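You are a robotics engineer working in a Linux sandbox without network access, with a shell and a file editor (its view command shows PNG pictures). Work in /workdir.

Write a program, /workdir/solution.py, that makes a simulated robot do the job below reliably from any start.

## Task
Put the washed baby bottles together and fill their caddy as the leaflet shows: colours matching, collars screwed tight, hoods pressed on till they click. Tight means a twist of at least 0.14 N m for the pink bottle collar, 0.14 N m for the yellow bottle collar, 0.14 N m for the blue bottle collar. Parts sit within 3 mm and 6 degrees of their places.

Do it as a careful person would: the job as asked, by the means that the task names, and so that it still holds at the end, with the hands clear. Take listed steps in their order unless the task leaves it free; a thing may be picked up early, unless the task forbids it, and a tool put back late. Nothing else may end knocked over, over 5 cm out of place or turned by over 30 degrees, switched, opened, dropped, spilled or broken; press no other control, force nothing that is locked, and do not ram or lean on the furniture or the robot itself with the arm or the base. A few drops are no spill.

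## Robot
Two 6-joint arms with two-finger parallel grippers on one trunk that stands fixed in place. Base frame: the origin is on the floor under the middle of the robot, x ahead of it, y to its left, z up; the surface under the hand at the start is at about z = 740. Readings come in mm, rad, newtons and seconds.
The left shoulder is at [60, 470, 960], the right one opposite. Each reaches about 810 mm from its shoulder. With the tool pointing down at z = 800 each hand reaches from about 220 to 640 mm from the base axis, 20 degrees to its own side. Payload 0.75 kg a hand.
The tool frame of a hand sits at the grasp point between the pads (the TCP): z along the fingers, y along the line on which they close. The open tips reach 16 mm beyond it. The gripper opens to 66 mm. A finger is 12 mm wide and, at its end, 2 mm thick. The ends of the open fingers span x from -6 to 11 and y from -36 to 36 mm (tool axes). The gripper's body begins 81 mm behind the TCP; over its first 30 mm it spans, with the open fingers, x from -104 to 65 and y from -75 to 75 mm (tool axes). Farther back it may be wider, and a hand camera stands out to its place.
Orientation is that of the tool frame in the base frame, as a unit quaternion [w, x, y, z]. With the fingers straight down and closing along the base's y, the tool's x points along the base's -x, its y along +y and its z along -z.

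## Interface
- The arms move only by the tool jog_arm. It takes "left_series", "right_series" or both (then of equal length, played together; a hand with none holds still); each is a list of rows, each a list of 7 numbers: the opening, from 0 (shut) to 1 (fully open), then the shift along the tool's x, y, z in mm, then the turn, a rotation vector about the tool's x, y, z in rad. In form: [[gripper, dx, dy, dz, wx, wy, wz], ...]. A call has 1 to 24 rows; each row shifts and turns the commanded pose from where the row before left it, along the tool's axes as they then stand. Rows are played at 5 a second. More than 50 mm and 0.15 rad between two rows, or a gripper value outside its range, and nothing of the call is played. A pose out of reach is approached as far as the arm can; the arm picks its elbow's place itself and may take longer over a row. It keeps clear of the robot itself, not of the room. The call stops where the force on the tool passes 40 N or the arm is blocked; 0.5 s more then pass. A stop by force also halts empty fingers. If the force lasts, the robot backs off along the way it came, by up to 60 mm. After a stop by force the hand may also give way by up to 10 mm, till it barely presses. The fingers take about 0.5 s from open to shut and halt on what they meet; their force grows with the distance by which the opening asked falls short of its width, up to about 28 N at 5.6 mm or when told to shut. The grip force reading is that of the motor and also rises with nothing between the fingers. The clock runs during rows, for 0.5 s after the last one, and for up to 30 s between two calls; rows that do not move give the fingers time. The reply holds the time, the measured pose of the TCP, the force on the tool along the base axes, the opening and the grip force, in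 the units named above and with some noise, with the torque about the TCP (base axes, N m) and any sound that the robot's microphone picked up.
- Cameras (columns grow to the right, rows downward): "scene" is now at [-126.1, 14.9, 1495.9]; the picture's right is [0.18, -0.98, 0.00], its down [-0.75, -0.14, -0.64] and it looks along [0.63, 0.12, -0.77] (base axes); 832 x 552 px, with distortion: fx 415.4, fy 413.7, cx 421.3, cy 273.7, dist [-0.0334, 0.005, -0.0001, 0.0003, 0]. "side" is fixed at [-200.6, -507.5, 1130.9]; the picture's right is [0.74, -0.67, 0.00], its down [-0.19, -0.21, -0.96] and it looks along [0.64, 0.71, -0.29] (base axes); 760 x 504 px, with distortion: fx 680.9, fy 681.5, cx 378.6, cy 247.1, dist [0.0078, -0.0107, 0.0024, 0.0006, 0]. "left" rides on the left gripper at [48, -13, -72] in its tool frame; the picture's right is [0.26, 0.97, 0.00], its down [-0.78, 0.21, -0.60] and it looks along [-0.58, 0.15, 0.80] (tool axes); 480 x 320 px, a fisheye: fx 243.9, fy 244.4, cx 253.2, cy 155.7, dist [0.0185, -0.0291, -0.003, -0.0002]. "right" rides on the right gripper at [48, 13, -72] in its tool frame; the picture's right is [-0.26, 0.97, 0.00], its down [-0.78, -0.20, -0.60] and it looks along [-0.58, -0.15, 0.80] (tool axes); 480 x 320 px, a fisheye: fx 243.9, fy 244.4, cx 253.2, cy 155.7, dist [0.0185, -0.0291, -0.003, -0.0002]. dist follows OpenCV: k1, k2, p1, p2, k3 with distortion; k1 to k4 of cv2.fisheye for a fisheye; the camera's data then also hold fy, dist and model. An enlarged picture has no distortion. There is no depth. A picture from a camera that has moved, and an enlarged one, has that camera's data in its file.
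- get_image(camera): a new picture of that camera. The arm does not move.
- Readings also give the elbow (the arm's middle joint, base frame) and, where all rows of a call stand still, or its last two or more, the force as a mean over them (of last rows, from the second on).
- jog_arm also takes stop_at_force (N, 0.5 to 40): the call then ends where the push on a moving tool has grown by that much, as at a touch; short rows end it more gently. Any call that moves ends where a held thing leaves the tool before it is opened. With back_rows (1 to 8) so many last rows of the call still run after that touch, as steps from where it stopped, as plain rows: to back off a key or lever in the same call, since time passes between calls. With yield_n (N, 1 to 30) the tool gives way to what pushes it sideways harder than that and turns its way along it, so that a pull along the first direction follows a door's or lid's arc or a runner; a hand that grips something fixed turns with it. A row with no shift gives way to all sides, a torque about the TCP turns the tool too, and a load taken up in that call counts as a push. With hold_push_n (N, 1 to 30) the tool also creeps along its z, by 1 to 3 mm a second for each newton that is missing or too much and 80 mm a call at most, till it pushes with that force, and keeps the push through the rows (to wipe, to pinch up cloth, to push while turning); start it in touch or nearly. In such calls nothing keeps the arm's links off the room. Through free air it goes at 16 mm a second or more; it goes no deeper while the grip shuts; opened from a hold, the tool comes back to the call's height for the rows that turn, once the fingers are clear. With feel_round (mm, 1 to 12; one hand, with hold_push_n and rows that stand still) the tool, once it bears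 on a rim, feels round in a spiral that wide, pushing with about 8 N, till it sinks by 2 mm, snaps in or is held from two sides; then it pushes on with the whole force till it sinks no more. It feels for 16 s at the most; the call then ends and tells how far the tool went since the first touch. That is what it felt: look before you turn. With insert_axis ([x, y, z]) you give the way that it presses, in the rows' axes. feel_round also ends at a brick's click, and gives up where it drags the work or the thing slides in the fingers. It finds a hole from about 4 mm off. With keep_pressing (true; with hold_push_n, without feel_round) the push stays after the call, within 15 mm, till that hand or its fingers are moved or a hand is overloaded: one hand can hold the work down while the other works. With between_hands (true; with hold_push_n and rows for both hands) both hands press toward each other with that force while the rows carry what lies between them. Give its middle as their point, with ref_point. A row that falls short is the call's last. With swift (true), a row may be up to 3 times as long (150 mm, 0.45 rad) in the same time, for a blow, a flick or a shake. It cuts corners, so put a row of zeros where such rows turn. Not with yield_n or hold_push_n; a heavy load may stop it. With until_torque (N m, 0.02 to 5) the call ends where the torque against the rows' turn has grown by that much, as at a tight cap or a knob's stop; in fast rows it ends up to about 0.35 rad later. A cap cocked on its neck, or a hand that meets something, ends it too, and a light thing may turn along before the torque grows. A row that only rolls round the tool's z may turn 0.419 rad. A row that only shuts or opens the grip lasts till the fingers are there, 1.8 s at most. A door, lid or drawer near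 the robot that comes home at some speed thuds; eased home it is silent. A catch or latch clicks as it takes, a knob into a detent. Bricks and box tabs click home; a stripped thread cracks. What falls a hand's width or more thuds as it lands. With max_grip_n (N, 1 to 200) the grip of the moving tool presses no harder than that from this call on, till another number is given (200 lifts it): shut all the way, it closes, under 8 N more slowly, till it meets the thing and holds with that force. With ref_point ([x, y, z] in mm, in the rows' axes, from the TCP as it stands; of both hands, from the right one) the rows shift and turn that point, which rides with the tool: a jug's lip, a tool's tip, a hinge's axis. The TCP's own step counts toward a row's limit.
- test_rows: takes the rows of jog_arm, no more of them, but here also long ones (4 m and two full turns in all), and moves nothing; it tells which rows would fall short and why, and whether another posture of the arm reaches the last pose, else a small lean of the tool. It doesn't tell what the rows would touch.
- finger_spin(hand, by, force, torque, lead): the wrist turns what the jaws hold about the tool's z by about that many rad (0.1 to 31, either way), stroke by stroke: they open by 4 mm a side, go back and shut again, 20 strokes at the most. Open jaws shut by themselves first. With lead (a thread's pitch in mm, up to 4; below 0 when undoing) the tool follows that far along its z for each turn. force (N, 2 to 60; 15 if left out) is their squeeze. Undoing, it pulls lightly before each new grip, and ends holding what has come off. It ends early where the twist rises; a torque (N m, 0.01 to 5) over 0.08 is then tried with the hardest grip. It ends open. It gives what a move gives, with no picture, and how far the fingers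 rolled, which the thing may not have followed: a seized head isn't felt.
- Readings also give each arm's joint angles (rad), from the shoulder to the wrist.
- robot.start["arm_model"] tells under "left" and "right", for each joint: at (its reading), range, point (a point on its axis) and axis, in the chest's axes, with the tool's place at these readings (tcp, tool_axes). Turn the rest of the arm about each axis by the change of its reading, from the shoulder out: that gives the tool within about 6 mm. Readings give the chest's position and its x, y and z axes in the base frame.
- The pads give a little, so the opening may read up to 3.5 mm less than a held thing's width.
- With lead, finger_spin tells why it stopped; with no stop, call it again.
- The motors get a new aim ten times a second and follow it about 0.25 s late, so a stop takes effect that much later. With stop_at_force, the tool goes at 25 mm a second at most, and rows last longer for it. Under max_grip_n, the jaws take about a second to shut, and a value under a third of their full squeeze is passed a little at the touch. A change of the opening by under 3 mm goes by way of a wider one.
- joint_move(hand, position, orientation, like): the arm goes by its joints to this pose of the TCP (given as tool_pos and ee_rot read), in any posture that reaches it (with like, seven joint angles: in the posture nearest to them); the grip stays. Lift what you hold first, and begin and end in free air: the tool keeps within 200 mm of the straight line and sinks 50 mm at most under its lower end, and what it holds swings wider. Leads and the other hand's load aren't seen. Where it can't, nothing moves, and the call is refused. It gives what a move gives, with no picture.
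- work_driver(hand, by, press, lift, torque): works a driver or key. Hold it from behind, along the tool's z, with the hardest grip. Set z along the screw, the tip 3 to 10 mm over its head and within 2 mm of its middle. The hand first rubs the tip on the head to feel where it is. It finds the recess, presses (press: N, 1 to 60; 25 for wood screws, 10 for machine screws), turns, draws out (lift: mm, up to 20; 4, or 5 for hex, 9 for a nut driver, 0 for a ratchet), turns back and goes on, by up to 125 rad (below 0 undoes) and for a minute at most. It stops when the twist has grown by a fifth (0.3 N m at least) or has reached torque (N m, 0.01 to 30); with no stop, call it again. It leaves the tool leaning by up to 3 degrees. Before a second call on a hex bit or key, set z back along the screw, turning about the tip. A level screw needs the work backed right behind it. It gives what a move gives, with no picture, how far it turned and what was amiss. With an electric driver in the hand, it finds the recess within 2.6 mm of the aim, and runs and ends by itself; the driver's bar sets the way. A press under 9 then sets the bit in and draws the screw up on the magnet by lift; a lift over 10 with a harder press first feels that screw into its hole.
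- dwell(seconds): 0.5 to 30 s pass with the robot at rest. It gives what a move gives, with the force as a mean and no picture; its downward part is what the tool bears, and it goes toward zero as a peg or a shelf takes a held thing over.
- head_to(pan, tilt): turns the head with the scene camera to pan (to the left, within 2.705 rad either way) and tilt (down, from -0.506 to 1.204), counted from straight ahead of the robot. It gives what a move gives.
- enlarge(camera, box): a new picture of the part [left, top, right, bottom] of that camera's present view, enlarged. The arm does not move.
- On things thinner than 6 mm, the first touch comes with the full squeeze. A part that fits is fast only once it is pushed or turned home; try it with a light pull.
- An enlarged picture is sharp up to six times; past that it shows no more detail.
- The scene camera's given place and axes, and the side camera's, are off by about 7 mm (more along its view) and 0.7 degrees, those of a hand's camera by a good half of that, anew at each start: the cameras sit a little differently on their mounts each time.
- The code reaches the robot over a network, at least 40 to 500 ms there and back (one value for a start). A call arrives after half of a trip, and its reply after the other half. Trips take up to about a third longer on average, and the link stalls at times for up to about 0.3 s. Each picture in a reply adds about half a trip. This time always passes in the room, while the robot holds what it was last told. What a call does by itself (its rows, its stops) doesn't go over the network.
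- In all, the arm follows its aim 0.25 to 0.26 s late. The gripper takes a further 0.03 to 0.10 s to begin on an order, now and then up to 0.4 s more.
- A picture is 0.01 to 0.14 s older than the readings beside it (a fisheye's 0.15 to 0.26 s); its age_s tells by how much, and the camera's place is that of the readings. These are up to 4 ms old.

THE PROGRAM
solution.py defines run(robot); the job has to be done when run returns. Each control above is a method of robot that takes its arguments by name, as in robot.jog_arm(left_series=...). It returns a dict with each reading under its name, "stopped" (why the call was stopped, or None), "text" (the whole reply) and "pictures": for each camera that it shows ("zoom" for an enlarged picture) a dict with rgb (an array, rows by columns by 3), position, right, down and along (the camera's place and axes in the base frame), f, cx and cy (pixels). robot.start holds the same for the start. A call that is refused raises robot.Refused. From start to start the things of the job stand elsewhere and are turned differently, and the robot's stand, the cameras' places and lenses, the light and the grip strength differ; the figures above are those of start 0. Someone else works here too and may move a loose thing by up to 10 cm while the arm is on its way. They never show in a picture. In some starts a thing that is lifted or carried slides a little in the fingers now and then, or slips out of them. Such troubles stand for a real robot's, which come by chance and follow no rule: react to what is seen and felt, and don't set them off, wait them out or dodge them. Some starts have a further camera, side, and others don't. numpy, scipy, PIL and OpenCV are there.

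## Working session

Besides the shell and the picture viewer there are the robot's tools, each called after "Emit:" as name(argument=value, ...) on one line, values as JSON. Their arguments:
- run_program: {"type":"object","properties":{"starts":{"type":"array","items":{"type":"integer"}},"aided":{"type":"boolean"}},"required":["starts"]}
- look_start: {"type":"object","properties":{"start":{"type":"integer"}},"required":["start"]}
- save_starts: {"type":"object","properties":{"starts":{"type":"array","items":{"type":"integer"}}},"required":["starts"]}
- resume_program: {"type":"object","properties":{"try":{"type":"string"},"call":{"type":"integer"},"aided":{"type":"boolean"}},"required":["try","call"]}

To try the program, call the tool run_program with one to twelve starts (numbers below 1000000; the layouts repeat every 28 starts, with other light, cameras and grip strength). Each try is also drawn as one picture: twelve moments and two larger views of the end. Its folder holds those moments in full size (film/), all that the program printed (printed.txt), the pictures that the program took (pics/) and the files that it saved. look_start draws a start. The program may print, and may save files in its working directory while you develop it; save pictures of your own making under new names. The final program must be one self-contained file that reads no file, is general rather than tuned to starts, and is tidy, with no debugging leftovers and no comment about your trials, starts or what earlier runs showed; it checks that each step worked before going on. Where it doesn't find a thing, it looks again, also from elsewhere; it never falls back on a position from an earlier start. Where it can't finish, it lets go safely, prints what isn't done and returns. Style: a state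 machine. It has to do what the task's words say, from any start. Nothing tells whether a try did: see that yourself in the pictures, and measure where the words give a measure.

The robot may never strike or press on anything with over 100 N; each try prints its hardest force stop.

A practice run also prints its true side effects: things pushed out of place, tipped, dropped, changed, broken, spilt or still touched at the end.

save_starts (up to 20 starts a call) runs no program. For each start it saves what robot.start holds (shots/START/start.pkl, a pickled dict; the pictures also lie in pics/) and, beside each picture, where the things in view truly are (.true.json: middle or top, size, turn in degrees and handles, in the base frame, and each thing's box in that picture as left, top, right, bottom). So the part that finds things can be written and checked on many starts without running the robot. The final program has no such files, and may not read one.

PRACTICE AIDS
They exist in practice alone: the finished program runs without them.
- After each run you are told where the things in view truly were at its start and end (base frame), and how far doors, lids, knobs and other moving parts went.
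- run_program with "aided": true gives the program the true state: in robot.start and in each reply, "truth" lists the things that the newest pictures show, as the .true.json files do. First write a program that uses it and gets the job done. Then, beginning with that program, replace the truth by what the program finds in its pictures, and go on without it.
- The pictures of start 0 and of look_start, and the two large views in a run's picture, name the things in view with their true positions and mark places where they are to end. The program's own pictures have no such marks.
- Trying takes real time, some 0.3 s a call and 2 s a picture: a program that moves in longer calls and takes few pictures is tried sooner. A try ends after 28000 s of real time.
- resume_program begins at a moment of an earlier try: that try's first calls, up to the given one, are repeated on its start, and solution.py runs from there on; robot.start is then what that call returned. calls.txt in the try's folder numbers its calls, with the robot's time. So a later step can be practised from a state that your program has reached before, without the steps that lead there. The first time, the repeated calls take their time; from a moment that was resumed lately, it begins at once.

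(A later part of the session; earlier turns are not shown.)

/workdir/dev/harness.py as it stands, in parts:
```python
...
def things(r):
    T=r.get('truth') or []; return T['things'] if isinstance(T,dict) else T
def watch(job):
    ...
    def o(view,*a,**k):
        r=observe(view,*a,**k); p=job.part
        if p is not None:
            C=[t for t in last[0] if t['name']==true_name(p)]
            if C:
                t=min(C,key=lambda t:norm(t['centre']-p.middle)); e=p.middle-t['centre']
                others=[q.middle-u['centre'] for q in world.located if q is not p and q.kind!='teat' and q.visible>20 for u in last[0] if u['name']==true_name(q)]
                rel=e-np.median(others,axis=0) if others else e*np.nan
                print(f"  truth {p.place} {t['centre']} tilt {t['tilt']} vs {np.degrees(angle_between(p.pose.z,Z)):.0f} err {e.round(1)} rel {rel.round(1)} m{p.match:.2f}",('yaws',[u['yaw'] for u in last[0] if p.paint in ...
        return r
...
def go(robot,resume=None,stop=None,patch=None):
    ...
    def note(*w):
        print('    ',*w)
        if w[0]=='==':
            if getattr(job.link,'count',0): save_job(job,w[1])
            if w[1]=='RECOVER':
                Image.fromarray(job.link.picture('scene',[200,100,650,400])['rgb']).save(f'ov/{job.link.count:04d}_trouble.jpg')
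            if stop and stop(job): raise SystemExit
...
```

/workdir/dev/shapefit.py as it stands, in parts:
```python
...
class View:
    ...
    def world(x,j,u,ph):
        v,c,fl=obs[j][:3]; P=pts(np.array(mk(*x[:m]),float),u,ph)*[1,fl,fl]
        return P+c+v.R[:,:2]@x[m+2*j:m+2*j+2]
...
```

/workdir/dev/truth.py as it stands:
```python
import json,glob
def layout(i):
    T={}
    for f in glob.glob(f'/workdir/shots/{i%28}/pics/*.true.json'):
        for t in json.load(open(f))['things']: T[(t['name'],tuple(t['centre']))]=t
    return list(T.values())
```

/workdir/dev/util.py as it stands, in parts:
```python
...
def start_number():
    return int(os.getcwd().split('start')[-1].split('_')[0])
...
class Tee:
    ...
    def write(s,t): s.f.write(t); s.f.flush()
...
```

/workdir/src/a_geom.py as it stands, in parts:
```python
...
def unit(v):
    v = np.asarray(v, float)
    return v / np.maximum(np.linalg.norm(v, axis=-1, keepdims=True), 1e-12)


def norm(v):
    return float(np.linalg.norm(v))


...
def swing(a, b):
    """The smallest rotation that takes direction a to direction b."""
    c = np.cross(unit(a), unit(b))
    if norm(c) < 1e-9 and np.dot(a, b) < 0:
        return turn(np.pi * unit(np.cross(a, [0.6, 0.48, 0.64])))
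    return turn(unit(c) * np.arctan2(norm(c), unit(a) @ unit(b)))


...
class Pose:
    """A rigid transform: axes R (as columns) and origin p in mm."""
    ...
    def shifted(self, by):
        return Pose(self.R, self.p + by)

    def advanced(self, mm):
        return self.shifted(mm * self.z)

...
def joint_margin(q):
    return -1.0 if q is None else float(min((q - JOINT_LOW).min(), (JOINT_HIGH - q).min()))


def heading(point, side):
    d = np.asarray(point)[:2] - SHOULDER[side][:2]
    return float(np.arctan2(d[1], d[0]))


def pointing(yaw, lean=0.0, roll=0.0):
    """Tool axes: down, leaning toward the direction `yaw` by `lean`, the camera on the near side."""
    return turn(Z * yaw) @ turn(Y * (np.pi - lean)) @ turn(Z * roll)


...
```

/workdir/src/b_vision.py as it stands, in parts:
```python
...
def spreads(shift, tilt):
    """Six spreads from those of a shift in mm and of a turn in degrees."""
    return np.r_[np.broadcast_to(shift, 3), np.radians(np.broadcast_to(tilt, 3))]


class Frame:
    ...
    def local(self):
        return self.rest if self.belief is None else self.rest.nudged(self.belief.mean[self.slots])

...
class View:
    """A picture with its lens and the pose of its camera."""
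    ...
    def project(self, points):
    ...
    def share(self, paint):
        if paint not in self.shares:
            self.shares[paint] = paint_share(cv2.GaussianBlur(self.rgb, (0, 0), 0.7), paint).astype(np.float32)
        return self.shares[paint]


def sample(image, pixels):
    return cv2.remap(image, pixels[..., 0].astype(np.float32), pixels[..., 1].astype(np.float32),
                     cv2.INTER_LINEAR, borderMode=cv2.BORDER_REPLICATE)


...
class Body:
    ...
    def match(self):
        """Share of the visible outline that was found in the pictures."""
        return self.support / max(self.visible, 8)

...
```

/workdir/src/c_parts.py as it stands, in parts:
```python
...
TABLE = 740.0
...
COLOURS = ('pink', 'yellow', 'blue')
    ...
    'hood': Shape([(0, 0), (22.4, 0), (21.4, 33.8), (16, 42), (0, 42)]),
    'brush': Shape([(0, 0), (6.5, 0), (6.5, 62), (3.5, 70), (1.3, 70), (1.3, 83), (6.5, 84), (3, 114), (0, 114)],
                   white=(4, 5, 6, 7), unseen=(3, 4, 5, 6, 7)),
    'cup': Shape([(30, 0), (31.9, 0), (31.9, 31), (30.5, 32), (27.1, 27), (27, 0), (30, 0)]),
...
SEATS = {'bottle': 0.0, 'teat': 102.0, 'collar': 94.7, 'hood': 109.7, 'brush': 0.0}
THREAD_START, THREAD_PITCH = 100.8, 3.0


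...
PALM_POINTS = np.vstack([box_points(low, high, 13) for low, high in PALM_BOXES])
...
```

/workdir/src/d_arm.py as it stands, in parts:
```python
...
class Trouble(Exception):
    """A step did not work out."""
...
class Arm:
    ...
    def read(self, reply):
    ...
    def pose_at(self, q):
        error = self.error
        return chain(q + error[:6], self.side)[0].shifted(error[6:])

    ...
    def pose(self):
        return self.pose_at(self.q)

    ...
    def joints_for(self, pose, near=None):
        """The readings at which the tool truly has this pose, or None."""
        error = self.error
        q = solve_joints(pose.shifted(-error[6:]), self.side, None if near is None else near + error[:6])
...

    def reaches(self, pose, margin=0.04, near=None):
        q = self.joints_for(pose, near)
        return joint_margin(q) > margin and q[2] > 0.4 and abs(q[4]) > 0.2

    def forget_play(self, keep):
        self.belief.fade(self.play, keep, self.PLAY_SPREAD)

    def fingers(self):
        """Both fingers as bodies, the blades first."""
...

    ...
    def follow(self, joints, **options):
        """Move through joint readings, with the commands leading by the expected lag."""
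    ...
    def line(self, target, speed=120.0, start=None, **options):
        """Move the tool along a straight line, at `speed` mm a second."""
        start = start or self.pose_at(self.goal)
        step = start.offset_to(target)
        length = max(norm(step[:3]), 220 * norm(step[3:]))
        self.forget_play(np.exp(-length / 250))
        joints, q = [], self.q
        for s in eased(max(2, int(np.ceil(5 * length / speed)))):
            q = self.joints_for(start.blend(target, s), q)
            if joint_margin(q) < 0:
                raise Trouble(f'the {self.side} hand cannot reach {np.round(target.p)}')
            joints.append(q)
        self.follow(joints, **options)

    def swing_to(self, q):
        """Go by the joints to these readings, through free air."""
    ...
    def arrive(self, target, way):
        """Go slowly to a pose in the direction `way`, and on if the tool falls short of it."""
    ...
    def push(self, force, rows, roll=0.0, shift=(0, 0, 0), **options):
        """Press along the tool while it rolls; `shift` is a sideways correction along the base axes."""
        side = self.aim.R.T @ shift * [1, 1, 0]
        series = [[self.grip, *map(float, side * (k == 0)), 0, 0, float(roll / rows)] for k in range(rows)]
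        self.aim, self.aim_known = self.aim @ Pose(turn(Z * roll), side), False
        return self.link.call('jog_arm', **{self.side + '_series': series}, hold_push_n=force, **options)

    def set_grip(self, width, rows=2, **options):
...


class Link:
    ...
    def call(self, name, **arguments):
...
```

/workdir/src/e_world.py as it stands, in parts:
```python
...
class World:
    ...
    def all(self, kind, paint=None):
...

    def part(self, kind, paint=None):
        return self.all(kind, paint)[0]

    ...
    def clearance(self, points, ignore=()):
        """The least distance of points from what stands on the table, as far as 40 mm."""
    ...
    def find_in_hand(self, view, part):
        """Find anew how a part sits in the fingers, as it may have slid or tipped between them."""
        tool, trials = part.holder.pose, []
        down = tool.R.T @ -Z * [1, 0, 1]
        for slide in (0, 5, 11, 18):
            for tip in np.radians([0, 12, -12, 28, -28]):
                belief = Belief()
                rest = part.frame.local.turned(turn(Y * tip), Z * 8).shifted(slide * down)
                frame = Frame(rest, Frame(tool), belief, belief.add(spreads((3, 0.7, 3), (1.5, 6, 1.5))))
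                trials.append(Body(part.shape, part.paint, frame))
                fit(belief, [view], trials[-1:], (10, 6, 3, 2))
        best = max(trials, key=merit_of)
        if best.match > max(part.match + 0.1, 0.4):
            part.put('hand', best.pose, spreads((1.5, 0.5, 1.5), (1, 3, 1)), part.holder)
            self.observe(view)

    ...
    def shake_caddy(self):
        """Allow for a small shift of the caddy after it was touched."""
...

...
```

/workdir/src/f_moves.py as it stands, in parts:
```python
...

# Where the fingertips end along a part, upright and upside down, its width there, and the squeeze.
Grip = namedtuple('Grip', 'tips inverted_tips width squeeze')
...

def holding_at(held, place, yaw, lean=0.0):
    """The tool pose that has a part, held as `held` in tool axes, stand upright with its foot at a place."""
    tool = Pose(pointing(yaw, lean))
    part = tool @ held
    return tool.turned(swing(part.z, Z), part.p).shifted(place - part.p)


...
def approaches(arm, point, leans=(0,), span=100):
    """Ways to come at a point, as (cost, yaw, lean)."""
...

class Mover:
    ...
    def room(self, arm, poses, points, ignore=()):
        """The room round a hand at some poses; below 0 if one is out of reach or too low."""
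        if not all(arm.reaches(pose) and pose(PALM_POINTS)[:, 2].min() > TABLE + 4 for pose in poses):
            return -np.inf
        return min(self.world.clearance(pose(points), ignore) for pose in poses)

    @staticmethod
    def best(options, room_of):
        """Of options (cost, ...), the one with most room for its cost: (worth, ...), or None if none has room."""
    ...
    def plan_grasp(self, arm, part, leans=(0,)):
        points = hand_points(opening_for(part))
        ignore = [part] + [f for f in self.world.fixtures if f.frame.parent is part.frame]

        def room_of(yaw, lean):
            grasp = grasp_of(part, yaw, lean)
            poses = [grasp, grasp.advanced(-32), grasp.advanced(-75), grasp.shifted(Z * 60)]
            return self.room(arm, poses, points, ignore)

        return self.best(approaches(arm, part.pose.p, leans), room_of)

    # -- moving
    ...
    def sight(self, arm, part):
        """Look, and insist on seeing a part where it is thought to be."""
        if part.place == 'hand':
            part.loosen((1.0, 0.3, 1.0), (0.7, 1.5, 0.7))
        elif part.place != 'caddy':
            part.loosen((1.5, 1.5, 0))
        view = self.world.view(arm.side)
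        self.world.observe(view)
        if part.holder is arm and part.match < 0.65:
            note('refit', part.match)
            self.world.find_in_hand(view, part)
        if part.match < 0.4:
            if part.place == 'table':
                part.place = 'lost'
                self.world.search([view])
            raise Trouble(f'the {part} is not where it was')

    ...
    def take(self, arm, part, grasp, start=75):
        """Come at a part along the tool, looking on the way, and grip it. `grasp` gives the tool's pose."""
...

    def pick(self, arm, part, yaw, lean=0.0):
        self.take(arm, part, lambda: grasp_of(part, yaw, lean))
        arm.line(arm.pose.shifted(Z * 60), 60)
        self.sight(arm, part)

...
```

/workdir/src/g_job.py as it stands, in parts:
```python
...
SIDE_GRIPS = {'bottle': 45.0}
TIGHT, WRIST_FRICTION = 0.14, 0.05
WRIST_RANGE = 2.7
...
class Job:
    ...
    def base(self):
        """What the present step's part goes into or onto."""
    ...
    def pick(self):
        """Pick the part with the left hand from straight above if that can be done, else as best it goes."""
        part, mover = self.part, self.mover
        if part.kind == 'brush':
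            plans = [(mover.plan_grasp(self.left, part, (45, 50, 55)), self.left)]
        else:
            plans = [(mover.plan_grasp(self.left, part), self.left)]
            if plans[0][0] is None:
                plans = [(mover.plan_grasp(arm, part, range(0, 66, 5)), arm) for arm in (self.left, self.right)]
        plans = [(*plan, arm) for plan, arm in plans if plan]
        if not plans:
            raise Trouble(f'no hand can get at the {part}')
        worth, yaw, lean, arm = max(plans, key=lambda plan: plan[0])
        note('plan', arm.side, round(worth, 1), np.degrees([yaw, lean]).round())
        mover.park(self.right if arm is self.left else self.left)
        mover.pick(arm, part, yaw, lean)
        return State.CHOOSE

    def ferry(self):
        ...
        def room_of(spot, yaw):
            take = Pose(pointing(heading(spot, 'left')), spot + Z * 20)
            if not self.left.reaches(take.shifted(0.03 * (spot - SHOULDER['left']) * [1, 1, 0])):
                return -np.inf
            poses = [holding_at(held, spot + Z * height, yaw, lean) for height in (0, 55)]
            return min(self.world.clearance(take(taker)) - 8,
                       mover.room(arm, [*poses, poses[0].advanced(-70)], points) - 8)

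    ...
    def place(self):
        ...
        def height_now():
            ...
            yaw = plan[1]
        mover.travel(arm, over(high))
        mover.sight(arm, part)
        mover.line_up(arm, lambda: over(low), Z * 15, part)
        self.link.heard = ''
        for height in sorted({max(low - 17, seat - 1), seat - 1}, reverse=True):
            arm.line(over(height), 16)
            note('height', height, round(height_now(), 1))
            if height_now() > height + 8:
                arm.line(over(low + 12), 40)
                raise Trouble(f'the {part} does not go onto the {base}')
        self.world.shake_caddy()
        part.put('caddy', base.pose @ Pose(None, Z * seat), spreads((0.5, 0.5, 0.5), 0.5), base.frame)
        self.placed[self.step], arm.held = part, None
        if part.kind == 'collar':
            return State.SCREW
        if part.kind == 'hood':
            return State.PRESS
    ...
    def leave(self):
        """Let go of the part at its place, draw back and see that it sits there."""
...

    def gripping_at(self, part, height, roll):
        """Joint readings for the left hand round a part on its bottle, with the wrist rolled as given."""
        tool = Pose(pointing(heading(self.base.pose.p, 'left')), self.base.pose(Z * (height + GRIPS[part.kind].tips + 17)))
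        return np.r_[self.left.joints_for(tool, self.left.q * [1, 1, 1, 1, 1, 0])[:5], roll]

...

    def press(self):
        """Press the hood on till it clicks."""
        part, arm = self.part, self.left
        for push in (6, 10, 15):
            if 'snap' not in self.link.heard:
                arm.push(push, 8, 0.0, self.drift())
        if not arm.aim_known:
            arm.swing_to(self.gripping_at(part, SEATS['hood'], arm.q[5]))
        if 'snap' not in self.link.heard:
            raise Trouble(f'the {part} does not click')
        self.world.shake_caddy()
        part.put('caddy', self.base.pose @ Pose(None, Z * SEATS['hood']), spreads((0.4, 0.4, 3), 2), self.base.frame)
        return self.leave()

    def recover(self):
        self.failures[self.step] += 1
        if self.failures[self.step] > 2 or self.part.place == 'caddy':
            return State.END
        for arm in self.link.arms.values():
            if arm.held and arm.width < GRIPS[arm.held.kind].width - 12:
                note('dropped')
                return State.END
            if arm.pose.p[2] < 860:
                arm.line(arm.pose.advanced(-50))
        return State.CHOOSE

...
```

View /workdir/tmp/a.png

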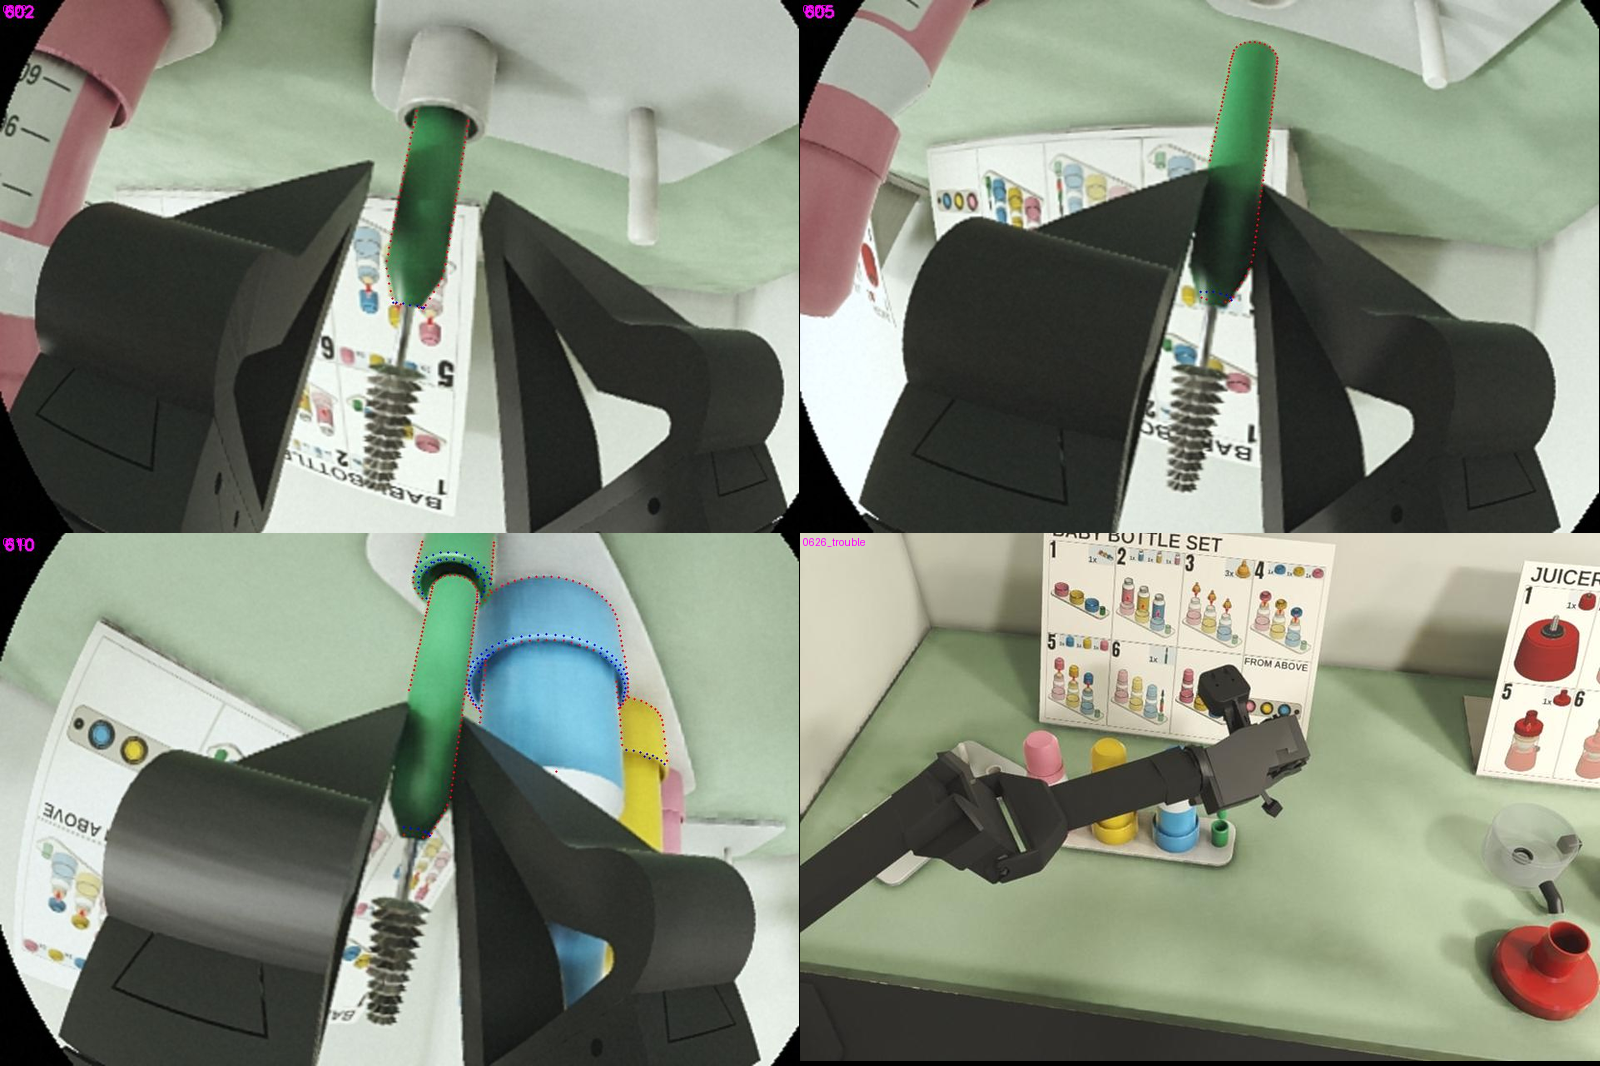

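```bash
cd /workdir; cat > tmp/stats.py <<'EOF'
import re,sys,collections,numpy as np
S=collections.defaultdict(list)
for f in sys.argv[1:]:
    st=None
    for l in open(f):
        m=re.match(r"\s+== (\w+) \('(\w+)'",l)
        if m: st=m.groups()
        m=re.match(r"  truth (\w+) \[.*?\] tilt (\d+) vs (\d+) err \[(.*?)\] rel \[(.*?)\] m([\d.]+)",l)
        if m:
            t,v=int(m[2]),int(m[3]); rel=np.array(m[5].split(),float)
            S[(st[1],st[0],m[1])].append((abs(t-v),np.hypot(*rel[:2]),rel[2],float(m[6])))
for k,v in sorted(S.items()):
    v=np.array(v); print(k,len(v),'dtilt mean %.1f max %d'%(v[:,0].mean(),v[:,0].max()),'rel xy med %.1f p90 %.1f'%(np.nanmedian(v[:,1]),np.nanpercentile(v[:,1],90)),'z med %.1f sd %.1f'%(np.nanmedian(v[:,2]),np.nanstd(v[:,2])),'match min %.2f p10 %.2f med %.2f'%(v[:,3].min(),np.percentile(v[:,3],10),np.median(v[:,3])))
EOF
python3 tmp/stats.py runs/017_start*/log.txt; cat dev/shapefit.py | head -60
```

```text
('bottle', 'HAND_ACROSS', 'hand') 51 dtilt mean 0.3 max 1 rel xy med 1.0 p90 1.8 z med 1.1 sd 0.6 match min 0.59 p10 0.70 med 0.79
('bottle', 'HAND_BACK', 'hand') 49 dtilt mean 0.0 max 1 rel xy med 1.1 p90 1.6 z med 1.6 sd 0.4 match min 0.63 p10 0.70 med 0.79
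('bottle', 'PICK', 'board') 37 dtilt mean 0.0 max 0 rel xy med 0.9 p90 1.8 z med 0.3 sd 0.4 match min 0.50 p10 0.61 med 0.74
('bottle', 'PICK', 'hand') 12 dtilt mean 0.4 max 1 rel xy med 1.1 p90 2.2 z med 0.0 sd 0.5 match min 0.63 p10 0.71 med 0.79
('bottle', 'PLACE', 'caddy') 12 dtilt mean 0.0 max 0 rel xy med 0.8 p90 1.6 z med 0.1 sd 0.4 match min 0.89 p10 0.93 med 0.97
('bottle', 'PLACE', 'hand') 36 dtilt mean 0.1 max 1 rel xy med 1.0 p90 1.7 z med 0.3 sd 0.6 match min 0.76 p10 0.81 med 0.88
('bottle', 'TURN_OVER', 'hand') 12 dtilt mean 0.2 max 1 rel xy med 2.0 p90 3.8 z med -0.1 sd 1.3 match min 0.51 p10 0.63 med 0.70
('brush', 'PICK', 'board') 3 dtilt mean 0.0 max 0 rel xy med 0.7 p90 0.7 z med 0.1 sd 0.0 match min 0.93 p10 0.94 med 0.96
('brush', 'PICK', 'hand') 2 dtilt mean 6.0 max 10 rel xy med nan p90 nan z med nan sd nan match min 0.61 p10 0.64 med 0.74
('brush', 'PLACE', 'hand') 14 dtilt mean 9.1 max 10 rel xy med 8.0 p90 8.5 z med 1.9 sd 0.7 match min 0.89 p10 0.91 med 0.94
('collar', 'FERRY', 'hand') 8 dtilt mean 0.6 max 1 rel xy med 2.2 p90 2.6 z med 0.5 sd 0.7 match min 0.78 p10 0.81 med 0.85
('collar', 'FERRY', 'table') 4 dtilt mean 0.0 max 0 rel xy med 1.8 p90 2.1 z med -0.2 sd 0.1 match min 0.91 p10 0.91 med 0.91
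('collar', 'PICK', 'hand') 14 dtilt mean 0.3 max 1 rel xy med 1.1 p90 2.0 z med 1.0 sd 0.6 match min 0.73 p10 0.75 med 0.80
('collar', 'PICK', 'table') 53 dtilt mean 0.0 max 0 rel xy med 1.1 p90 17.9 z med 0.7 sd 0.3 match min 0.03 p10 0.81 med 0.91
('collar', 'PLACE', 'hand') 26 dtilt mean 0.6 max 2 rel xy med 0.7 p90 1.0 z med 0.4 sd 0.7 match min 0.55 p10 0.82 med 0.87
('collar', 'SCREW', 'caddy') 43 dtilt mean 1.0 max 2 rel xy med 0.4 p90 1.2 z med 0.1 sd 0.7 match min 0.75 p10 0.88 med 0.92
('hood', 'FERRY', 'hand') 14 dtilt mean 0.2 max 1 rel xy med 1.9 p90 2.9 z med -0.2 sd 0.6 match min 0.75 p10 0.94 med 0.96
('hood', 'FERRY', 'table') 7 dtilt mean 0.0 max 0 rel xy med 2.1 p90 3.5 z med -0.5 sd 0.2 match min 0.97 p10 0.98 med 0.99
('hood', 'PICK', 'hand') 14 dtilt mean 0.3 max 1 rel xy med 1.4 p90 2.0 z med -0.2 sd 0.5 match min 0.87 p10 0.87 med 0.93
('hood', 'PICK', 'table') 44 dtilt mean 0.0 max 0 rel xy med 1.4 p90 2.3 z med 0.1 sd 0.5 match min 0.83 p10 0.92 med 0.98
('hood', 'PLACE', 'hand') 18 dtilt mean 0.6 max 1 rel xy med 0.5 p90 0.9 z med -0.8 sd 0.5 match min 0.75 p10 0.82 med 0.86
('hood', 'PRESS', 'caddy') 7 dtilt mean 0.3 max 1 rel xy med 0.3 p90 0.8 z med 0.0 sd 0.3 match min 0.82 p10 0.83 med 0.91
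('teat', 'FERRY', 'hand') 2 dtilt mean 0.5 max 1 rel xy med 0.9 p90 1.1 z med -0.3 sd 0.1 match min 0.88 p10 0.88 med 0.90
('teat', 'FERRY', 'table') 1 dtilt mean 0.0 max 0 rel xy med 0.6 p90 0.6 z med -0.5 sd 0.0 match min 0.93 p10 0.93 med 0.93
('teat', 'PICK', 'hand') 13 dtilt mean 0.3 max 1 rel xy med 0.9 p90 1.5 z med -0.2 sd 0.8 match min 0.81 p10 0.84 med 0.96
('teat', 'PICK', 'table') 47 dtilt mean 0.0 max 0 rel xy med 0.9 p90 2.1 z med -0.2 sd 0.3 match min 0.81 p10 0.90 med 0.95
('teat', 'PLACE', 'caddy') 12 dtilt mean 0.0 max 0 rel xy med 0.5 p90 1.1 z med 0.1 sd 0.2 match min 0.94 p10 0.94 med 0.97
('teat', 'PLACE', 'hand') 36 dtilt mean 0.5 max 2 rel xy med 0.7 p90 1.2 z med 0.8 sd 0.9 match min 0.48 p10 0.85 med 0.96
"""Measure the profiles of the parts from enlarged pictures."""
import json, numpy as np, cv2
from PIL import Image
from scipy.spatial.transform import Rotation as Rot
from scipy.optimize import least_squares
np.set_printoptions(suppress=True, precision=2, linewidth=160)
class View:
    def __init__(s,f):
        d=json.load(open(f+'.json')); s.rgb=np.array(Image.open(f+'.png').convert('RGB'))
        s.pos=np.array(d['position']); s.R=Rot.from_matrix(np.column_stack([d['right'],d['down'],d['along']])).as_matrix()
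        s.f=np.array([d['f'],d.get('fy',d['f'])]); s.c=np.array([d['cx'],d['cy']])
    def proj(s,P):
        Q=(P-s.pos)@s.R; return Q[:,:2]/Q[:,2:]*s.f+s.c
def hits(prof,P,D,tmin,tmax):
    r0,z0=prof[:-1,0],prof[:-1,1]; dr,dz=np.diff(prof[:,0]),np.diff(prof[:,1])
    dz=np.where(np.abs(dz)<1e-3,1e-3,dz); k=dr/dz
    a0=r0+k*(P[:,2:]-z0); a1=k*D[:,2:]
    A=(D[:,:2]**2).sum(1)[:,None]-a1**2; B=(P[:,:2]*D[:,:2]).sum(1)[:,None]-a0*a1; C=(P[:,:2]**2).sum(1)[:,None]-a0**2
    disc=B*B-A*C; sq=np.sqrt(np.maximum(disc,0)); out=np.zeros(len(P),bool)
    for sg in (-1,1):
        t=(-B+sg*sq)/A; u=(P[:,2:]+t*D[:,2:]-z0)/dz
        out|=((disc>0)&(t>tmin)&(t<tmax)&(u>=0)&(u<=1)).any(1)
    return out
def pts(prof,u,ph):
    i=np.arange(len(prof)); r=np.interp(u,i,prof[:,0]); z=np.interp(u,i,prof[:,1])
    return np.column_stack([r*np.cos(ph),r*np.sin(ph),z])
def contour(prof,eye,step=1.5):
    d=np.diff(prof,axis=0); L=np.linalg.norm(d,axis=1); n=np.column_stack([d[:,1],-d[:,0]])/L[:,None]
    rho=np.hypot(*eye[:2]); pe=np.arctan2(eye[1],eye[0]); U=[];PH=[];T=[];N=[]
    for k in range(len(d)):
        if n[k,0]<0.05: continue
        c=(n[k,0]*prof[k,0]+n[k,1]*(prof[k,1]-eye[2]))/(n[k,0]*rho)
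        if abs(c)>=1: continue
        m=max(1,int(L[k]/step))
        for sg in (-1,1):
            ph=pe+sg*np.arccos(c)
            for j in range(m):
                U.append(k+(j+.5)/m);PH.append(ph);T.append([d[k,0]*np.cos(ph),d[k,0]*np.sin(ph),d[k,1]]);N.append([n[k,0]*np.cos(ph),n[k,0]*np.sin(ph),n[k,1]])
    for k in range(1,len(prof)-1):
        m=max(8,int(2*np.pi*prof[k,0]/step/1.5))
        for ph in np.arange(m)*2*np.pi/m:
            f=[n[j,0]*(rho*np.cos(ph-pe)-prof[k,0])+n[j,1]*(eye[2]-prof[k,1])>0 for j in (k-1,k)]
            if not any(f) or (all(f) and n[k-1]@n[k]>0.8): continue
            nn=n[k-1]+n[k]
            U.append(k);PH.append(ph);T.append([-np.sin(ph),np.cos(ph),0]);N.append([nn[0]*np.cos(ph),nn[0]*np.sin(ph),nn[1]])
    U,PH,T,N=map(np.array,(U,PH,T,N)); P=pts(prof,U,PH)+0.05*N; D=eye-P; D/=np.linalg.norm(D,axis=1)[:,None]
    v=~hits(prof,P,D,0.0,1e4)
    return U[v],PH[v],T[v]/np.linalg.norm(T[v],axis=1)[:,None]
def search(v,p,n,w):
    s=np.arange(-w-1,w+1.01,.5); t=np.column_stack([-n[:,1],n[:,0]]); im=v.rgb.astype(np.float32); acc=0
    for o in (-1,0,1):
        q=(p+o*t)[:,None]+s[None,:,None]*n[:,None]
        acc=acc+cv2.remap(im,q[...,0].astype(np.float32),q[...,1].astype(np.float32),cv2.INTER_LINEAR,borderMode=cv2.BORDER_REPLICATE)/3
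    g=np.linalg.norm(acc[:,4:]-acc[:,:-4],axis=2); s=s[2:-2]
    i=(g*np.exp(-.5*(s/w)**2)).argmax(1); H,W=im.shape[:2]
    ok=(g[np.arange(len(g)),i]>5)&(p[:,0]>2)&(p[:,0]<W-3)&(p[:,1]>2)&(p[:,1]<H-3)
    return s[i],ok
def fit(name,mk,x0,sig,obs,ws=(14,10,7,5,4,3,3,2,2)):
    x0=np.array(x0,float); x=np.r_[x0,np.zeros(2*len(obs))]; m=len(x0)
    def world(x,j,u,ph):/workdir/tmp/stats.py:13: RuntimeWarning: All-NaN slice encountered
  v=np.array(v); print(k,len(v),'dtilt mean %.1f max %d'%(v[:,0].mean(),v[:,0].max()),'rel xy med %.1f p90 %.1f'%(np.nanmedian(v[:,1]),np.nanpercentile(v[:,1],90)),'z med %.1f sd %.1f'%(np.nanmedian(v[:,2]),np.nanstd(v[:,2])),'match min %.2f p10 %.2f med %.2f'%(v[:,3].min(),np.percentile(v[:,3],10),np.median(v[:,3])))
numpy/lib/_nanfunctions_impl.py:1406: RuntimeWarning: All-NaN slice encountered
  return _nanquantile_unchecked(
numpy/lib/_nanfunctions_impl.py:2015: RuntimeWarning: Degrees of freedom <= 0 for slice.
  var = nanvar(a, axis=axis, dtype=dtype, out=out, ddof=ddof,
```

```bash
cd /workdir; cat >> dev/harness.py <<'EOF'
def load(run,call):
    """A checkpoint, and the last picture of a hand camera taken at that pose."""
    import glob
    job=pickle.load(open(f'/workdir/runs/{run}/ck/{call}.pkl','rb')); return job
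def picture_of(run,name):
    f=f'/workdir/runs/{run}/pics/{name}'; d=json.load(open(f+'.json')); d['rgb']=np.array(Image.open(f+'.png').convert('RGB')); return d
def hand_view(job,run,side):
    import glob
    arm=job.link.arms[side]; eye=(arm.reading@arm.camera.rest).p
    fs=[f for f in glob.glob(f'/workdir/runs/{run}/pics/*_{side}.json') if 'true' not in f]
    f=min(fs,key=lambda f:norm(json.load(open(f))['position']-eye)); d=picture_of(run,os.path.basename(f)[:-5])
    v=View(d,arm.camera,np.median(job.world.casts[side],axis=0)); v.blockers=arm.fingers(); return v
EOF
cat > tmp/brush.py <<'EOF'
import sys; sys.path[:0]=['/workdir/dev']
from harness import *
import glob
for run in ('017_start8','015_start0'):
    for c in sorted(int(os.path.basename(f)[:-4]) for f in glob.glob(f'runs/{run}/ck/*.pkl')):
        job=load(run,c)
        if job.part and job.part.kind=='brush' and job.part.place=='hand': break
    v=hand_view(job,run,'left'); b=job.part; L=job.left
    pads=b.pose(Z*52); print(run,c,b.frame.local.p,b.frame.local.z, L.pose.inv()(pads))
    pads=L.pose(Z*6)+Y*0; pads=pads+(L.pose.R[:,1]*(b.frame.local(Z*52)[1]))
    side=unit(np.cross(Z,pads-v.eye))
    g=v.share('green')
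    for h in range(-56,24,4):
        s=np.linspace(-10,10,201); px=v.project(pads+Z*h+s[:,None]*side); rgb=sample(v.rgb,px[None])[0]
        gr=np.linalg.norm(rgb[6:]-rgb[:-6],axis=1); ss=s[3:-3]; a=ss[:90][gr[:90].argmax()]; e=ss[105:][gr[105:].argmax()]
        print(h+52,round((e-a)/2,2),round((e+a)/2,2),end=' | ')
    print()
EOF
python3 tmp/brush.py; python3 - <<'EOF'
import sys; sys.path[:0]=['/workdir/dev']
from truth import *
print([t for t in layout(0) if 'brush' in t['name'] or 'teat' in t['name']][:2],[t for t in layout(0) if 'brush' in t['name']])
EOF
```

```text
017_start8 605 [32.43  0.06 47.14] [-0.56 -0.02 -0.83] [ 3.31 -0.87  4.07]
-4 6.2 -1.0 | 0 4.3 0.3 | 4 6.05 0.45 | 8 6.2 0.3 | 12 6.15 0.35 | 16 6.25 0.35 | 20 6.4 0.3 | 24 6.3 0.5 | 28 6.65 0.35 | 32 6.6 0.4 | 36 6.55 0.45 | 40 7.75 -0.65 | 44 6.7 0.6 | 48 5.05 -1.05 | 52 5.95 -0.25 | 56 5.35 -0.65 | 60 7.4 1.2 | 64 7.9 0.5 | 68 8.15 0.45 | 72 4.9 -3.1 | 
015_start0 624 [38.13  0.33 42.35] [-0.73 -0.01 -0.69] [ 0.41 -0.12  6.56]
-4 5.0 2.0 | 0 4.95 0.25 | 4 6.2 0.4 | 8 6.3 0.4 | 12 6.4 0.3 | 16 6.5 0.3 | 20 6.45 0.25 | 24 6.5 0.2 | 28 6.5 0.2 | 32 6.6 0.1 | 36 6.7 0.0 | 40 8.35 -0.95 | 44 6.85 -0.05 | 48 6.65 -0.15 | 52 6.8 -0.1 | 56 8.05 1.35 | 60 6.6 -0.2 | 64 5.55 -0.25 | 68 8.7 0.3 | 72 9.2 0.5 | 
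[{'name': 'bottle teat', 'centre': [336.0, 269.0, 760.0], 'size': [37.0, 37.0, 39.0], 'yaw': 117.0, 'tilt': 0, 'foot_top_z': [740.0, 779.0], 'box': [132, -12, 164, 18]}, {'name': 'bottle teat', 'centre': [412.0, 178.0, 760.0], 'size': [37.0, 37.0, 39.0], 'yaw': 99.0, 'tilt': 0, 'foot_top_z': [740.0, 779.0], 'box': [83, 34, 111, 62]}] [{'name': 'teat brush', 'centre': [471.0, 419.0, 805.0], 'size': [14.0, 14.0, 114.0], 'yaw': 87.0, 'tilt': 0, 'foot_top_z': [748.0, 862.0], 'box': [211, 109, 235, 153]}]
```

```bash
cd /workdir
python3 - <<'EOF'
p='/workdir/src/c_parts.py'; s=open(p).read()
s=s.replace('''[(0, 0), (6.5, 0), (6.5, 62), (3.5, 70), (1.3, 70), (1.3, 83), (6.5, 84), (3, 114), (0, 114)],
                   white=(4, 5, 6, 7), unseen=(3, 4, 5, 6, 7)),''','''[(0, 0), (5.2, 0), (6.1, 2), (6.85, 61), (3.5, 70), (1.3, 70), (1.3, 83), (6.5, 84), (3, 114),
                    (0, 114)], white=(5, 6, 7, 8), unseen=(4, 5, 6, 7, 8)),''')
open(p,'w').write(s)

p='/workdir/src/d_arm.py'; s=open(p).read()
a=s.index("    def reaches("); b=s.index("    def forget_play")
s=s[:a]+'''    def leeway(self, pose):
        """How far, in rad, the joints are from their limits and from a stretched elbow or wrist."""
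        q = self.joints_for(pose)
        return -1.0 if q is None else min(joint_margin(q), q[2] - 0.37, abs(q[4]) - 0.1)

'''+s[b:]
s=s.replace('''        series = [[self.grip, *map(float, side * (k == 0)), 0, 0, float(roll / rows)] for k in range(rows)]
''','''        series = [[self.grip, *map(float, side), 0, 0, 0]] + [[self.grip, 0, 0, 0, 0, 0, float(roll / rows)]] * rows
''')
s=s.replace("            if joint_margin(q) < 0:\n                raise Trouble(f'the {self.side} hand cannot reach {np.round(target.p)}')","            if joint_margin(q) < -0.015:\n                raise Trouble(f'the {self.side} hand cannot reach {np.round(target.p)}')")
open(p,'w').write(s)

p='/workdir/src/f_moves.py'; s=open(p).read()
a=s.index("# Where the fingertips end"); b=s.index("def holding_at")
s=s[:a]+'''# Where the fingertips end along a part (as a rule, at full stretch, upside down), its width there, the squeeze.
Grip = namedtuple('Grip', 'tips far_tips inverted_tips width squeeze')
GRIPS = {'bottle': Grip(64.0, 64.0, 26.0, 52.0, 200), 'teat': Grip(10.5, 10.5, 16.0, 27.0, 14),
         'collar': Grip(3.5, 5.0, 14.0, 47.0, 200), 'hood': Grip(14.0, 22.0, 22.0, 44.0, 200),
         'brush': Grip(39.0, 39.0, 39.0, 13.0, 200)}
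FINGERTIP = 17.0
AMPLE_ROOM = 12.0


def grasp_of(part, yaw, lean=0.0, far=False):
    """The tool pose that takes a standing part from above; if it is far, with the ends of the fingers."""
    grip = GRIPS[part.kind]
    up, tips = (part.pose.z, grip.far_tips if far else grip.tips) if part.upright else (-part.pose.z, grip.inverted_tips)
    depth = 10.0 if far else 6.0
    pads = part.pose(Z * tips) + up * ((FINGERTIP - depth) * np.cos(lean) + 7.7 * np.sin(lean))
    return Pose(swing(Z, up) @ pointing(yaw, lean), pads).advanced(-depth)


'''+s[b:]
s=s.replace('''        if not all(arm.reaches(pose) and pose(PALM_POINTS)[:, 2].min() > TABLE + 4 for pose in poses):
            return -np.inf
        return min(self.world.clearance(pose(points), ignore) for pose in poses)
''','''        room = np.inf
        for pose in poses:
            room = min(room, 250 * arm.leeway(pose), pose(PALM_POINTS)[:, 2].min() - TABLE)
            if room < 0:
                return room
        return min(room, *(self.world.clearance(pose(points), ignore) for pose in poses))
''')
s=s.replace('''        def room_of(yaw, lean):
            grasp = grasp_of(part, yaw, lean)''','''        def room_of(*way):
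            grasp = grasp_of(part, *way)''')
s=s.replace('''        return self.best(approaches(arm, part.pose.p, leans), room_of)
''','''        return self.best([(cost + 2 * far, yaw, lean, far) for cost, yaw, lean in approaches(arm, part.pose.p, leans)
                          for far in ((False, True) if lean > 0.6 else (False,))], room_of)
''')
s=s.replace('''    def pick(self, arm, part, yaw, lean=0.0):
        self.take(arm, part, lambda: grasp_of(part, yaw, lean))''','''    def pick(self, arm, part, way):
        self.take(arm, part, lambda: grasp_of(part, *way))''')
s=s.replace("if part.holder is arm and part.match < 0.65:","if part.holder is arm and part.match < 0.6:")
open(p,'w').write(s)

p='/workdir/src/e_world.py'; s=open(p).read()
s=s.replace("max(part.match + 0.1, 0.4)","max(part.match + 0.15, 0.4)")
open(p,'w').write(s)

p='/workdir/src/g_job.py'; s=open(p).read()
s=s.replace('''        worth, yaw, lean, arm = max(plans, key=lambda plan: plan[0])
        note('plan', arm.side, round(worth, 1), np.degrees([yaw, lean]).round())''','''        worth, *way, arm = max(plans, key=lambda plan: plan[0])
        note('plan', arm.side, round(worth, 1), np.degrees(way[:2]).round(), way[2])''')
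s=s.replace("mover.pick(arm, part, yaw, lean)","mover.pick(arm, part, way)")
s=s.replace('''            if not self.left.reaches(take.shifted(0.03 * (spot - SHOULDER['left']) * [1, 1, 0])):''','''            if self.left.leeway(take) < 0.08:''')
s=s.replace("            if height_now() > height + 8:\n","            if height_now() > (20 if part.kind == 'brush' and height < 0 else height + 8):\n")
s=s.replace("if self.failures[self.step] > 2 or","if self.failures[self.step] > 3 or")
s=s.replace(".tips + 17)",".tips + FINGERTIP)")
open(p,'w').write(s)

p='/workdir/dev/harness.py'; s=open(p).read()
s=s.replace("m{p.match:.2f}\",","m{p.match:.2f}\",(p.frame.local.p.round(1),p.frame.local.z.round(2)) if p.place=='hand' else '',")
open(p,'w').write(s)
EOF
cat > tmp/t.py <<'EOF'
import sys; sys.path[:0]=['/workdir/dev']
from harness import *
import glob
for run in ('017_start18','017_start23','017_start19'):
    c=max(int(os.path.basename(f)[:-4]) for f in glob.glob(f'runs/{run}/ck/*.pkl'))
    job=load(run,c); p=job.world.part('hood','yellow') if run!='017_start19' else job.world.part('collar','pink'); t=time.time()
    r=job.mover.plan_grasp(job.right,p,range(0,66,5)); print(run,p.pose.p,r and (r[0],np.degrees(r[1:3]),r[3]),job.right.error*np.r_[[57.3]*6,1,1,1],time.time()-t)
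    print(job.right.joints_for(grasp_of(p,*r[1:])))
EOF
python3 tmp/t.py; grep -h turned runs/017*/log.txt | awk '{printf "%s:%s:%s ", $2,$4,$NF} $2<5{print ""}' | tr -d ']' | cut -c1-250
```

```text
017_start18 [635.22 -10.98 739.8 ] (np.float64(-1.0066855490997035), array([28.59, 60.  ]), True) [-0.84  0.05  0.01  2.89 -1.17 -1.48 -3.04 -3.49  0.87] 0.12736201286315918
[ 0.75  1.17  0.9  -1.47  0.22  1.56]
017_start23 [683.43 -78.48 740.05] (np.float64(0.8931541982843534), array([32.13, 50.  ]), True) [ 0.9   0.15 -0.46 -2.28 -2.68  1.38 -6.17  3.29 -1.04] 0.09471678733825684
[ 0.53  1.18  0.78  0.07  0.37 -0.06]
017_start19 [645.29 -42.69 739.94] (np.float64(-6.169566277796482), array([36.13, 45.  ]), True) [-0.64 -0.94  0.63  2.64 -0.53  0.28  0.18 -2.28  0.02] 0.14615201950073242
[ 0.65  1.2   0.77 -0.05  0.4   0.  ]
4.35:0.01:120.9 
9.74:-0.02: 11.96:-0.04:117.2 12.76:0.01:116.4 13.56:0.06:115.7 14.35:0.1:115.6 15.15:0.06:115.2 15.93:0.15:116.3 16.73:0.08:116.2 17.52:0.18: 18.33:0.16:115.7 19.13:0.12:115.1 19.93:0.12:114.8 20.55:0.1:114.2 21.31:0.26:113.9 4.3:0.02:120.1 
9.7:0.02:117.1 11.97:-0.01:117.1 12.77:0.02:116.2 13.57:0.04:115.5 14.36:0.09:115.2 15.1:0.15:114.8 15.88:0.18:115.5 16.69:0.1:114.8 17.48:0.11:114.1 18.28:0.13:113.5 19.08:0.1:112.7 19.88:0.13:110.1 20.65:0.22: 4.3:0.04:119.3 
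9.69:-0.05:115.9 11.97:0.04:116.1 12.77:0.05:115.6 13.56:0.08:114.7 14.36:0.09:114.8 15.09:0.15:114.6 15.86:0.23:113.4 16.66:0.13:113.3 17.46:0.17:112.8 18.27:0.11:112.3 19.07:0.09:112.1 19.88:0.11:111.9 20.5:0.1:111.5 21.26:0.27:113.4 4.32:0.03:117.
4.34:0.02:119.4 
9.73:-0.01:116.9 11.97:-0.0:115.4 12.76:0.09:115.6 13.55:0.18: 14.35:0.09:114.1 15.14:0.07:113.4 15.91:0.21:113.5 4.33:0.01:118.5 
9.72:-0.01:117.1 11.97:0.02:116.3 12.77:-0.04:115.9 13.56:0.11:114.6 14.36:0.1:114.3 15.13:0.08:114.3 15.91:0.12: 16.71:0.12:115.8 17.51:0.1:115.7 18.3:0.14: 19.11:0.12:114.5 19.91:0.13:114.5 20.53:0.08:114.3 21.3:0.24:113.3 22.11:0.16: 22.9:0.19:113
9.71:0.01:117.4 11.97:-0.01:115.8 12.76:0.09:115.4 13.56:0.11:114.8 14.35:0.12:114.5 15.12:0.1:114.2 15.89:0.13:114.6 16.7:0.15:114.3 17.5:0.17:114.3 18.29:0.06:113.8 19.1:0.13:113.3 19.9:0.16:113.2 20.52:0.06:113.1 21.29:0.18:111.9 22.1:0.15:111.5 2
9.67:-0.03:117.1 11.96:0.05:115.3 12.76:-0.02:114.6 13.57:-0.01: 14.35:0.11:113.6 15.07:0.18:113.6 15.84:0.22:115.2 4.29:-0.01:115.8 
9.66:0.01:117.7 11.97:0.03:115.9 12.76:0.08:115.5 13.56:0.16: 14.36:0.11:114.7 15.06:0.01:114.6 15.84:0.14:115.7 16.64:0.13:115.5 17.44:0.07:115.4 18.24:0.15: 19.03:0.14:114.3 19.83:0.1:113.9 20.46:0.1: 21.23:0.26:114.1 22.04:0.13:113.7 22.84:0.18:11
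9.66:-0.07:115.6 11.97:0.03:113.8 12.75:0.16:113.3 13.55:0.13:112.5 14.35:0.02:112.2 15.06:0.06:111.5 15.84:0.21:113.4 16.63:0.22: 
```

```bash
cd /workdir
python3 - <<'EOF'
p='/workdir/src/g_job.py'; s=open(p).read()
a=s.index("    def gripping_at("); b=s.index("    def press(self):")
s=s[:a]+'''    def over_bottle(self, tips, roll):
        """Joint readings for the left fingertips at a height along the bottle, with the wrist rolled as given."""
        tool = Pose(pointing(heading(self.base.pose.p, 'left')), self.base.pose(Z * (tips + FINGERTIP)))
        return np.r_[self.left.joints_for(tool, self.left.q * [1, 1, 1, 1, 1, 0])[:5], roll]

    def drift(self):
        """A sideways step that brings the left hand back over the bottle while it presses."""
        return np.clip(0.7 * (self.base.pose.p - self.left.pose.p), -3, 3) * [1, 1, 0]

    def ease_off(self):
        """End a push: aim the left hand where it is, over the middle of the bottle."""
        arm = self.left
        arm.swing_to(self.over_bottle(self.base.pose.inv()(arm.pose.p)[2] - FINGERTIP, arm.q[5]))
        self.world.shake_caddy()

    def screw(self):
        """Run the collar down stroke by stroke. Then bear on it, so that the bottle stays put, and twist it tight."""
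        part, arm = self.part, self.left
        height = part.frame.local.p[2]
        to_go = 2 * np.pi * (height - SEATS['collar']) / THREAD_PITCH - 0.6
        while to_go > 0.3:
            roll = min(WRIST_RANGE - arm.q[5], to_go)
            arm.push(5, int(roll / 0.25) + 2, roll, self.drift(), until_torque=0.3)
            note('turned', round(to_go, 2), round(-arm.moment @ arm.reading.z, 2), (arm.pose.p - self.base.pose.p).round(1))
            to_go, height = to_go - roll, height - roll * THREAD_PITCH / (2 * np.pi)
            if to_go > 0.3:
                self.regrip(height)
        for push in (22, 26, 29):
            if arm.q[5] > WRIST_RANGE - 1.2 or arm.width > RING_WIDTH + 3:
                self.regrip(SEATS['collar'])
            arm.push(push, 5, 0.0, self.drift())
            note('turned bear', (arm.pose.p - self.base.pose.p).round(1))
            roll = min(WRIST_RANGE - arm.q[5], 2.3)
            stopped = arm.push(push, 23, roll, self.drift(), until_torque=1.7 * TIGHT)['stopped']
            note('turned twist', arm.q[5].round(2), round(-arm.moment @ arm.reading.z, 2), (arm.pose.p - self.base.pose.p).round(1), stopped)
            if 'torque' in (stopped or ''):
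                break
        else:
            raise Trouble(f'the {part} does not get tight')
        self.ease_off()
        part.put('caddy', self.base.pose @ Pose(None, Z * SEATS['collar']), spreads((0.4, 0.4, 3), 2), self.base.frame)
        return self.leave()

    def regrip(self, height):
        """Roll the wrist back, and take the collar by its upper ring, with the fingertips on the ledge."""
        part, arm = self.part, self.left
        self.ease_off()
        arm.set_grip(58, rows=3)
        arm.follow([self.over_bottle(height + LEDGE + 16, roll) for roll in np.linspace(arm.q[5], -WRIST_RANGE, 40)])
        part.put('caddy', self.base.pose @ Pose(None, Z * height), spreads((0.4, 0.4, 2), 2), self.base.frame)
        self.mover.sight(arm, part)
        ledge = part.frame.local.p[2] + LEDGE
        arm.arrive(arm.pose_at(self.over_bottle(ledge + 2, -WRIST_RANGE)), -Z)
        arm.set_grip(0, rows=4)
        note('collar at', round(height, 1), part.frame.local.p.round(1), 'turned grip', arm.width, (arm.pose.p - self.base.pose(Z * (ledge + FINGERTIP))).round(1))

'''+s[b:]
s=s.replace('''        if not arm.aim_known:
            arm.swing_to(self.gripping_at(part, SEATS['hood'], arm.q[5]))
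''','''        if not arm.aim_known:
            self.ease_off()
''')
s=s.replace("TIGHT, WRIST_FRICTION = 0.14, 0.05","TIGHT = 0.14")
open(p,'w').write(s)
p='/workdir/src/c_parts.py'; s=open(p).read()
s=s.replace("THREAD_START, THREAD_PITCH = 100.8, 3.0","THREAD_START, THREAD_PITCH = 100.8, 3.0\nLEDGE, RING_WIDTH = 15.0, 37.6")
open(p,'w').write(s)
EOF
cat > solution.py <<'EOF'
import sys; sys.path[:0]=['/workdir/dev']
from harness import *
def run(robot):
    st=start_number(); c=COLOURS[st%3]
    def patch(job):
        job.steps=[('bottle',c),('teat',c),('collar',c)]
        plain=job.left.push
        def push(*a,**k):
            r=plain(*a,**k)
            T=things(job.link.call('enlarge',camera='scene',box=[330,170,530,300])); T={t['name']:t for t in T}
            b,k=T.get(f'{c} baby bottle'),T.get(f'{c} bottle collar')
            if b and k: print('     turned truth rel',(k['yaw']-b['yaw'])%360,'b',b['yaw'],b['tilt'],'z',k['foot_top_z'][0])
            return r
        job.left.push=push; job.save=False
    import harness; harness.save_job=lambda *a: None
    go(robot,patch=patch)
EOF
python3 -c "import solution"
```

```text
(no output)
```

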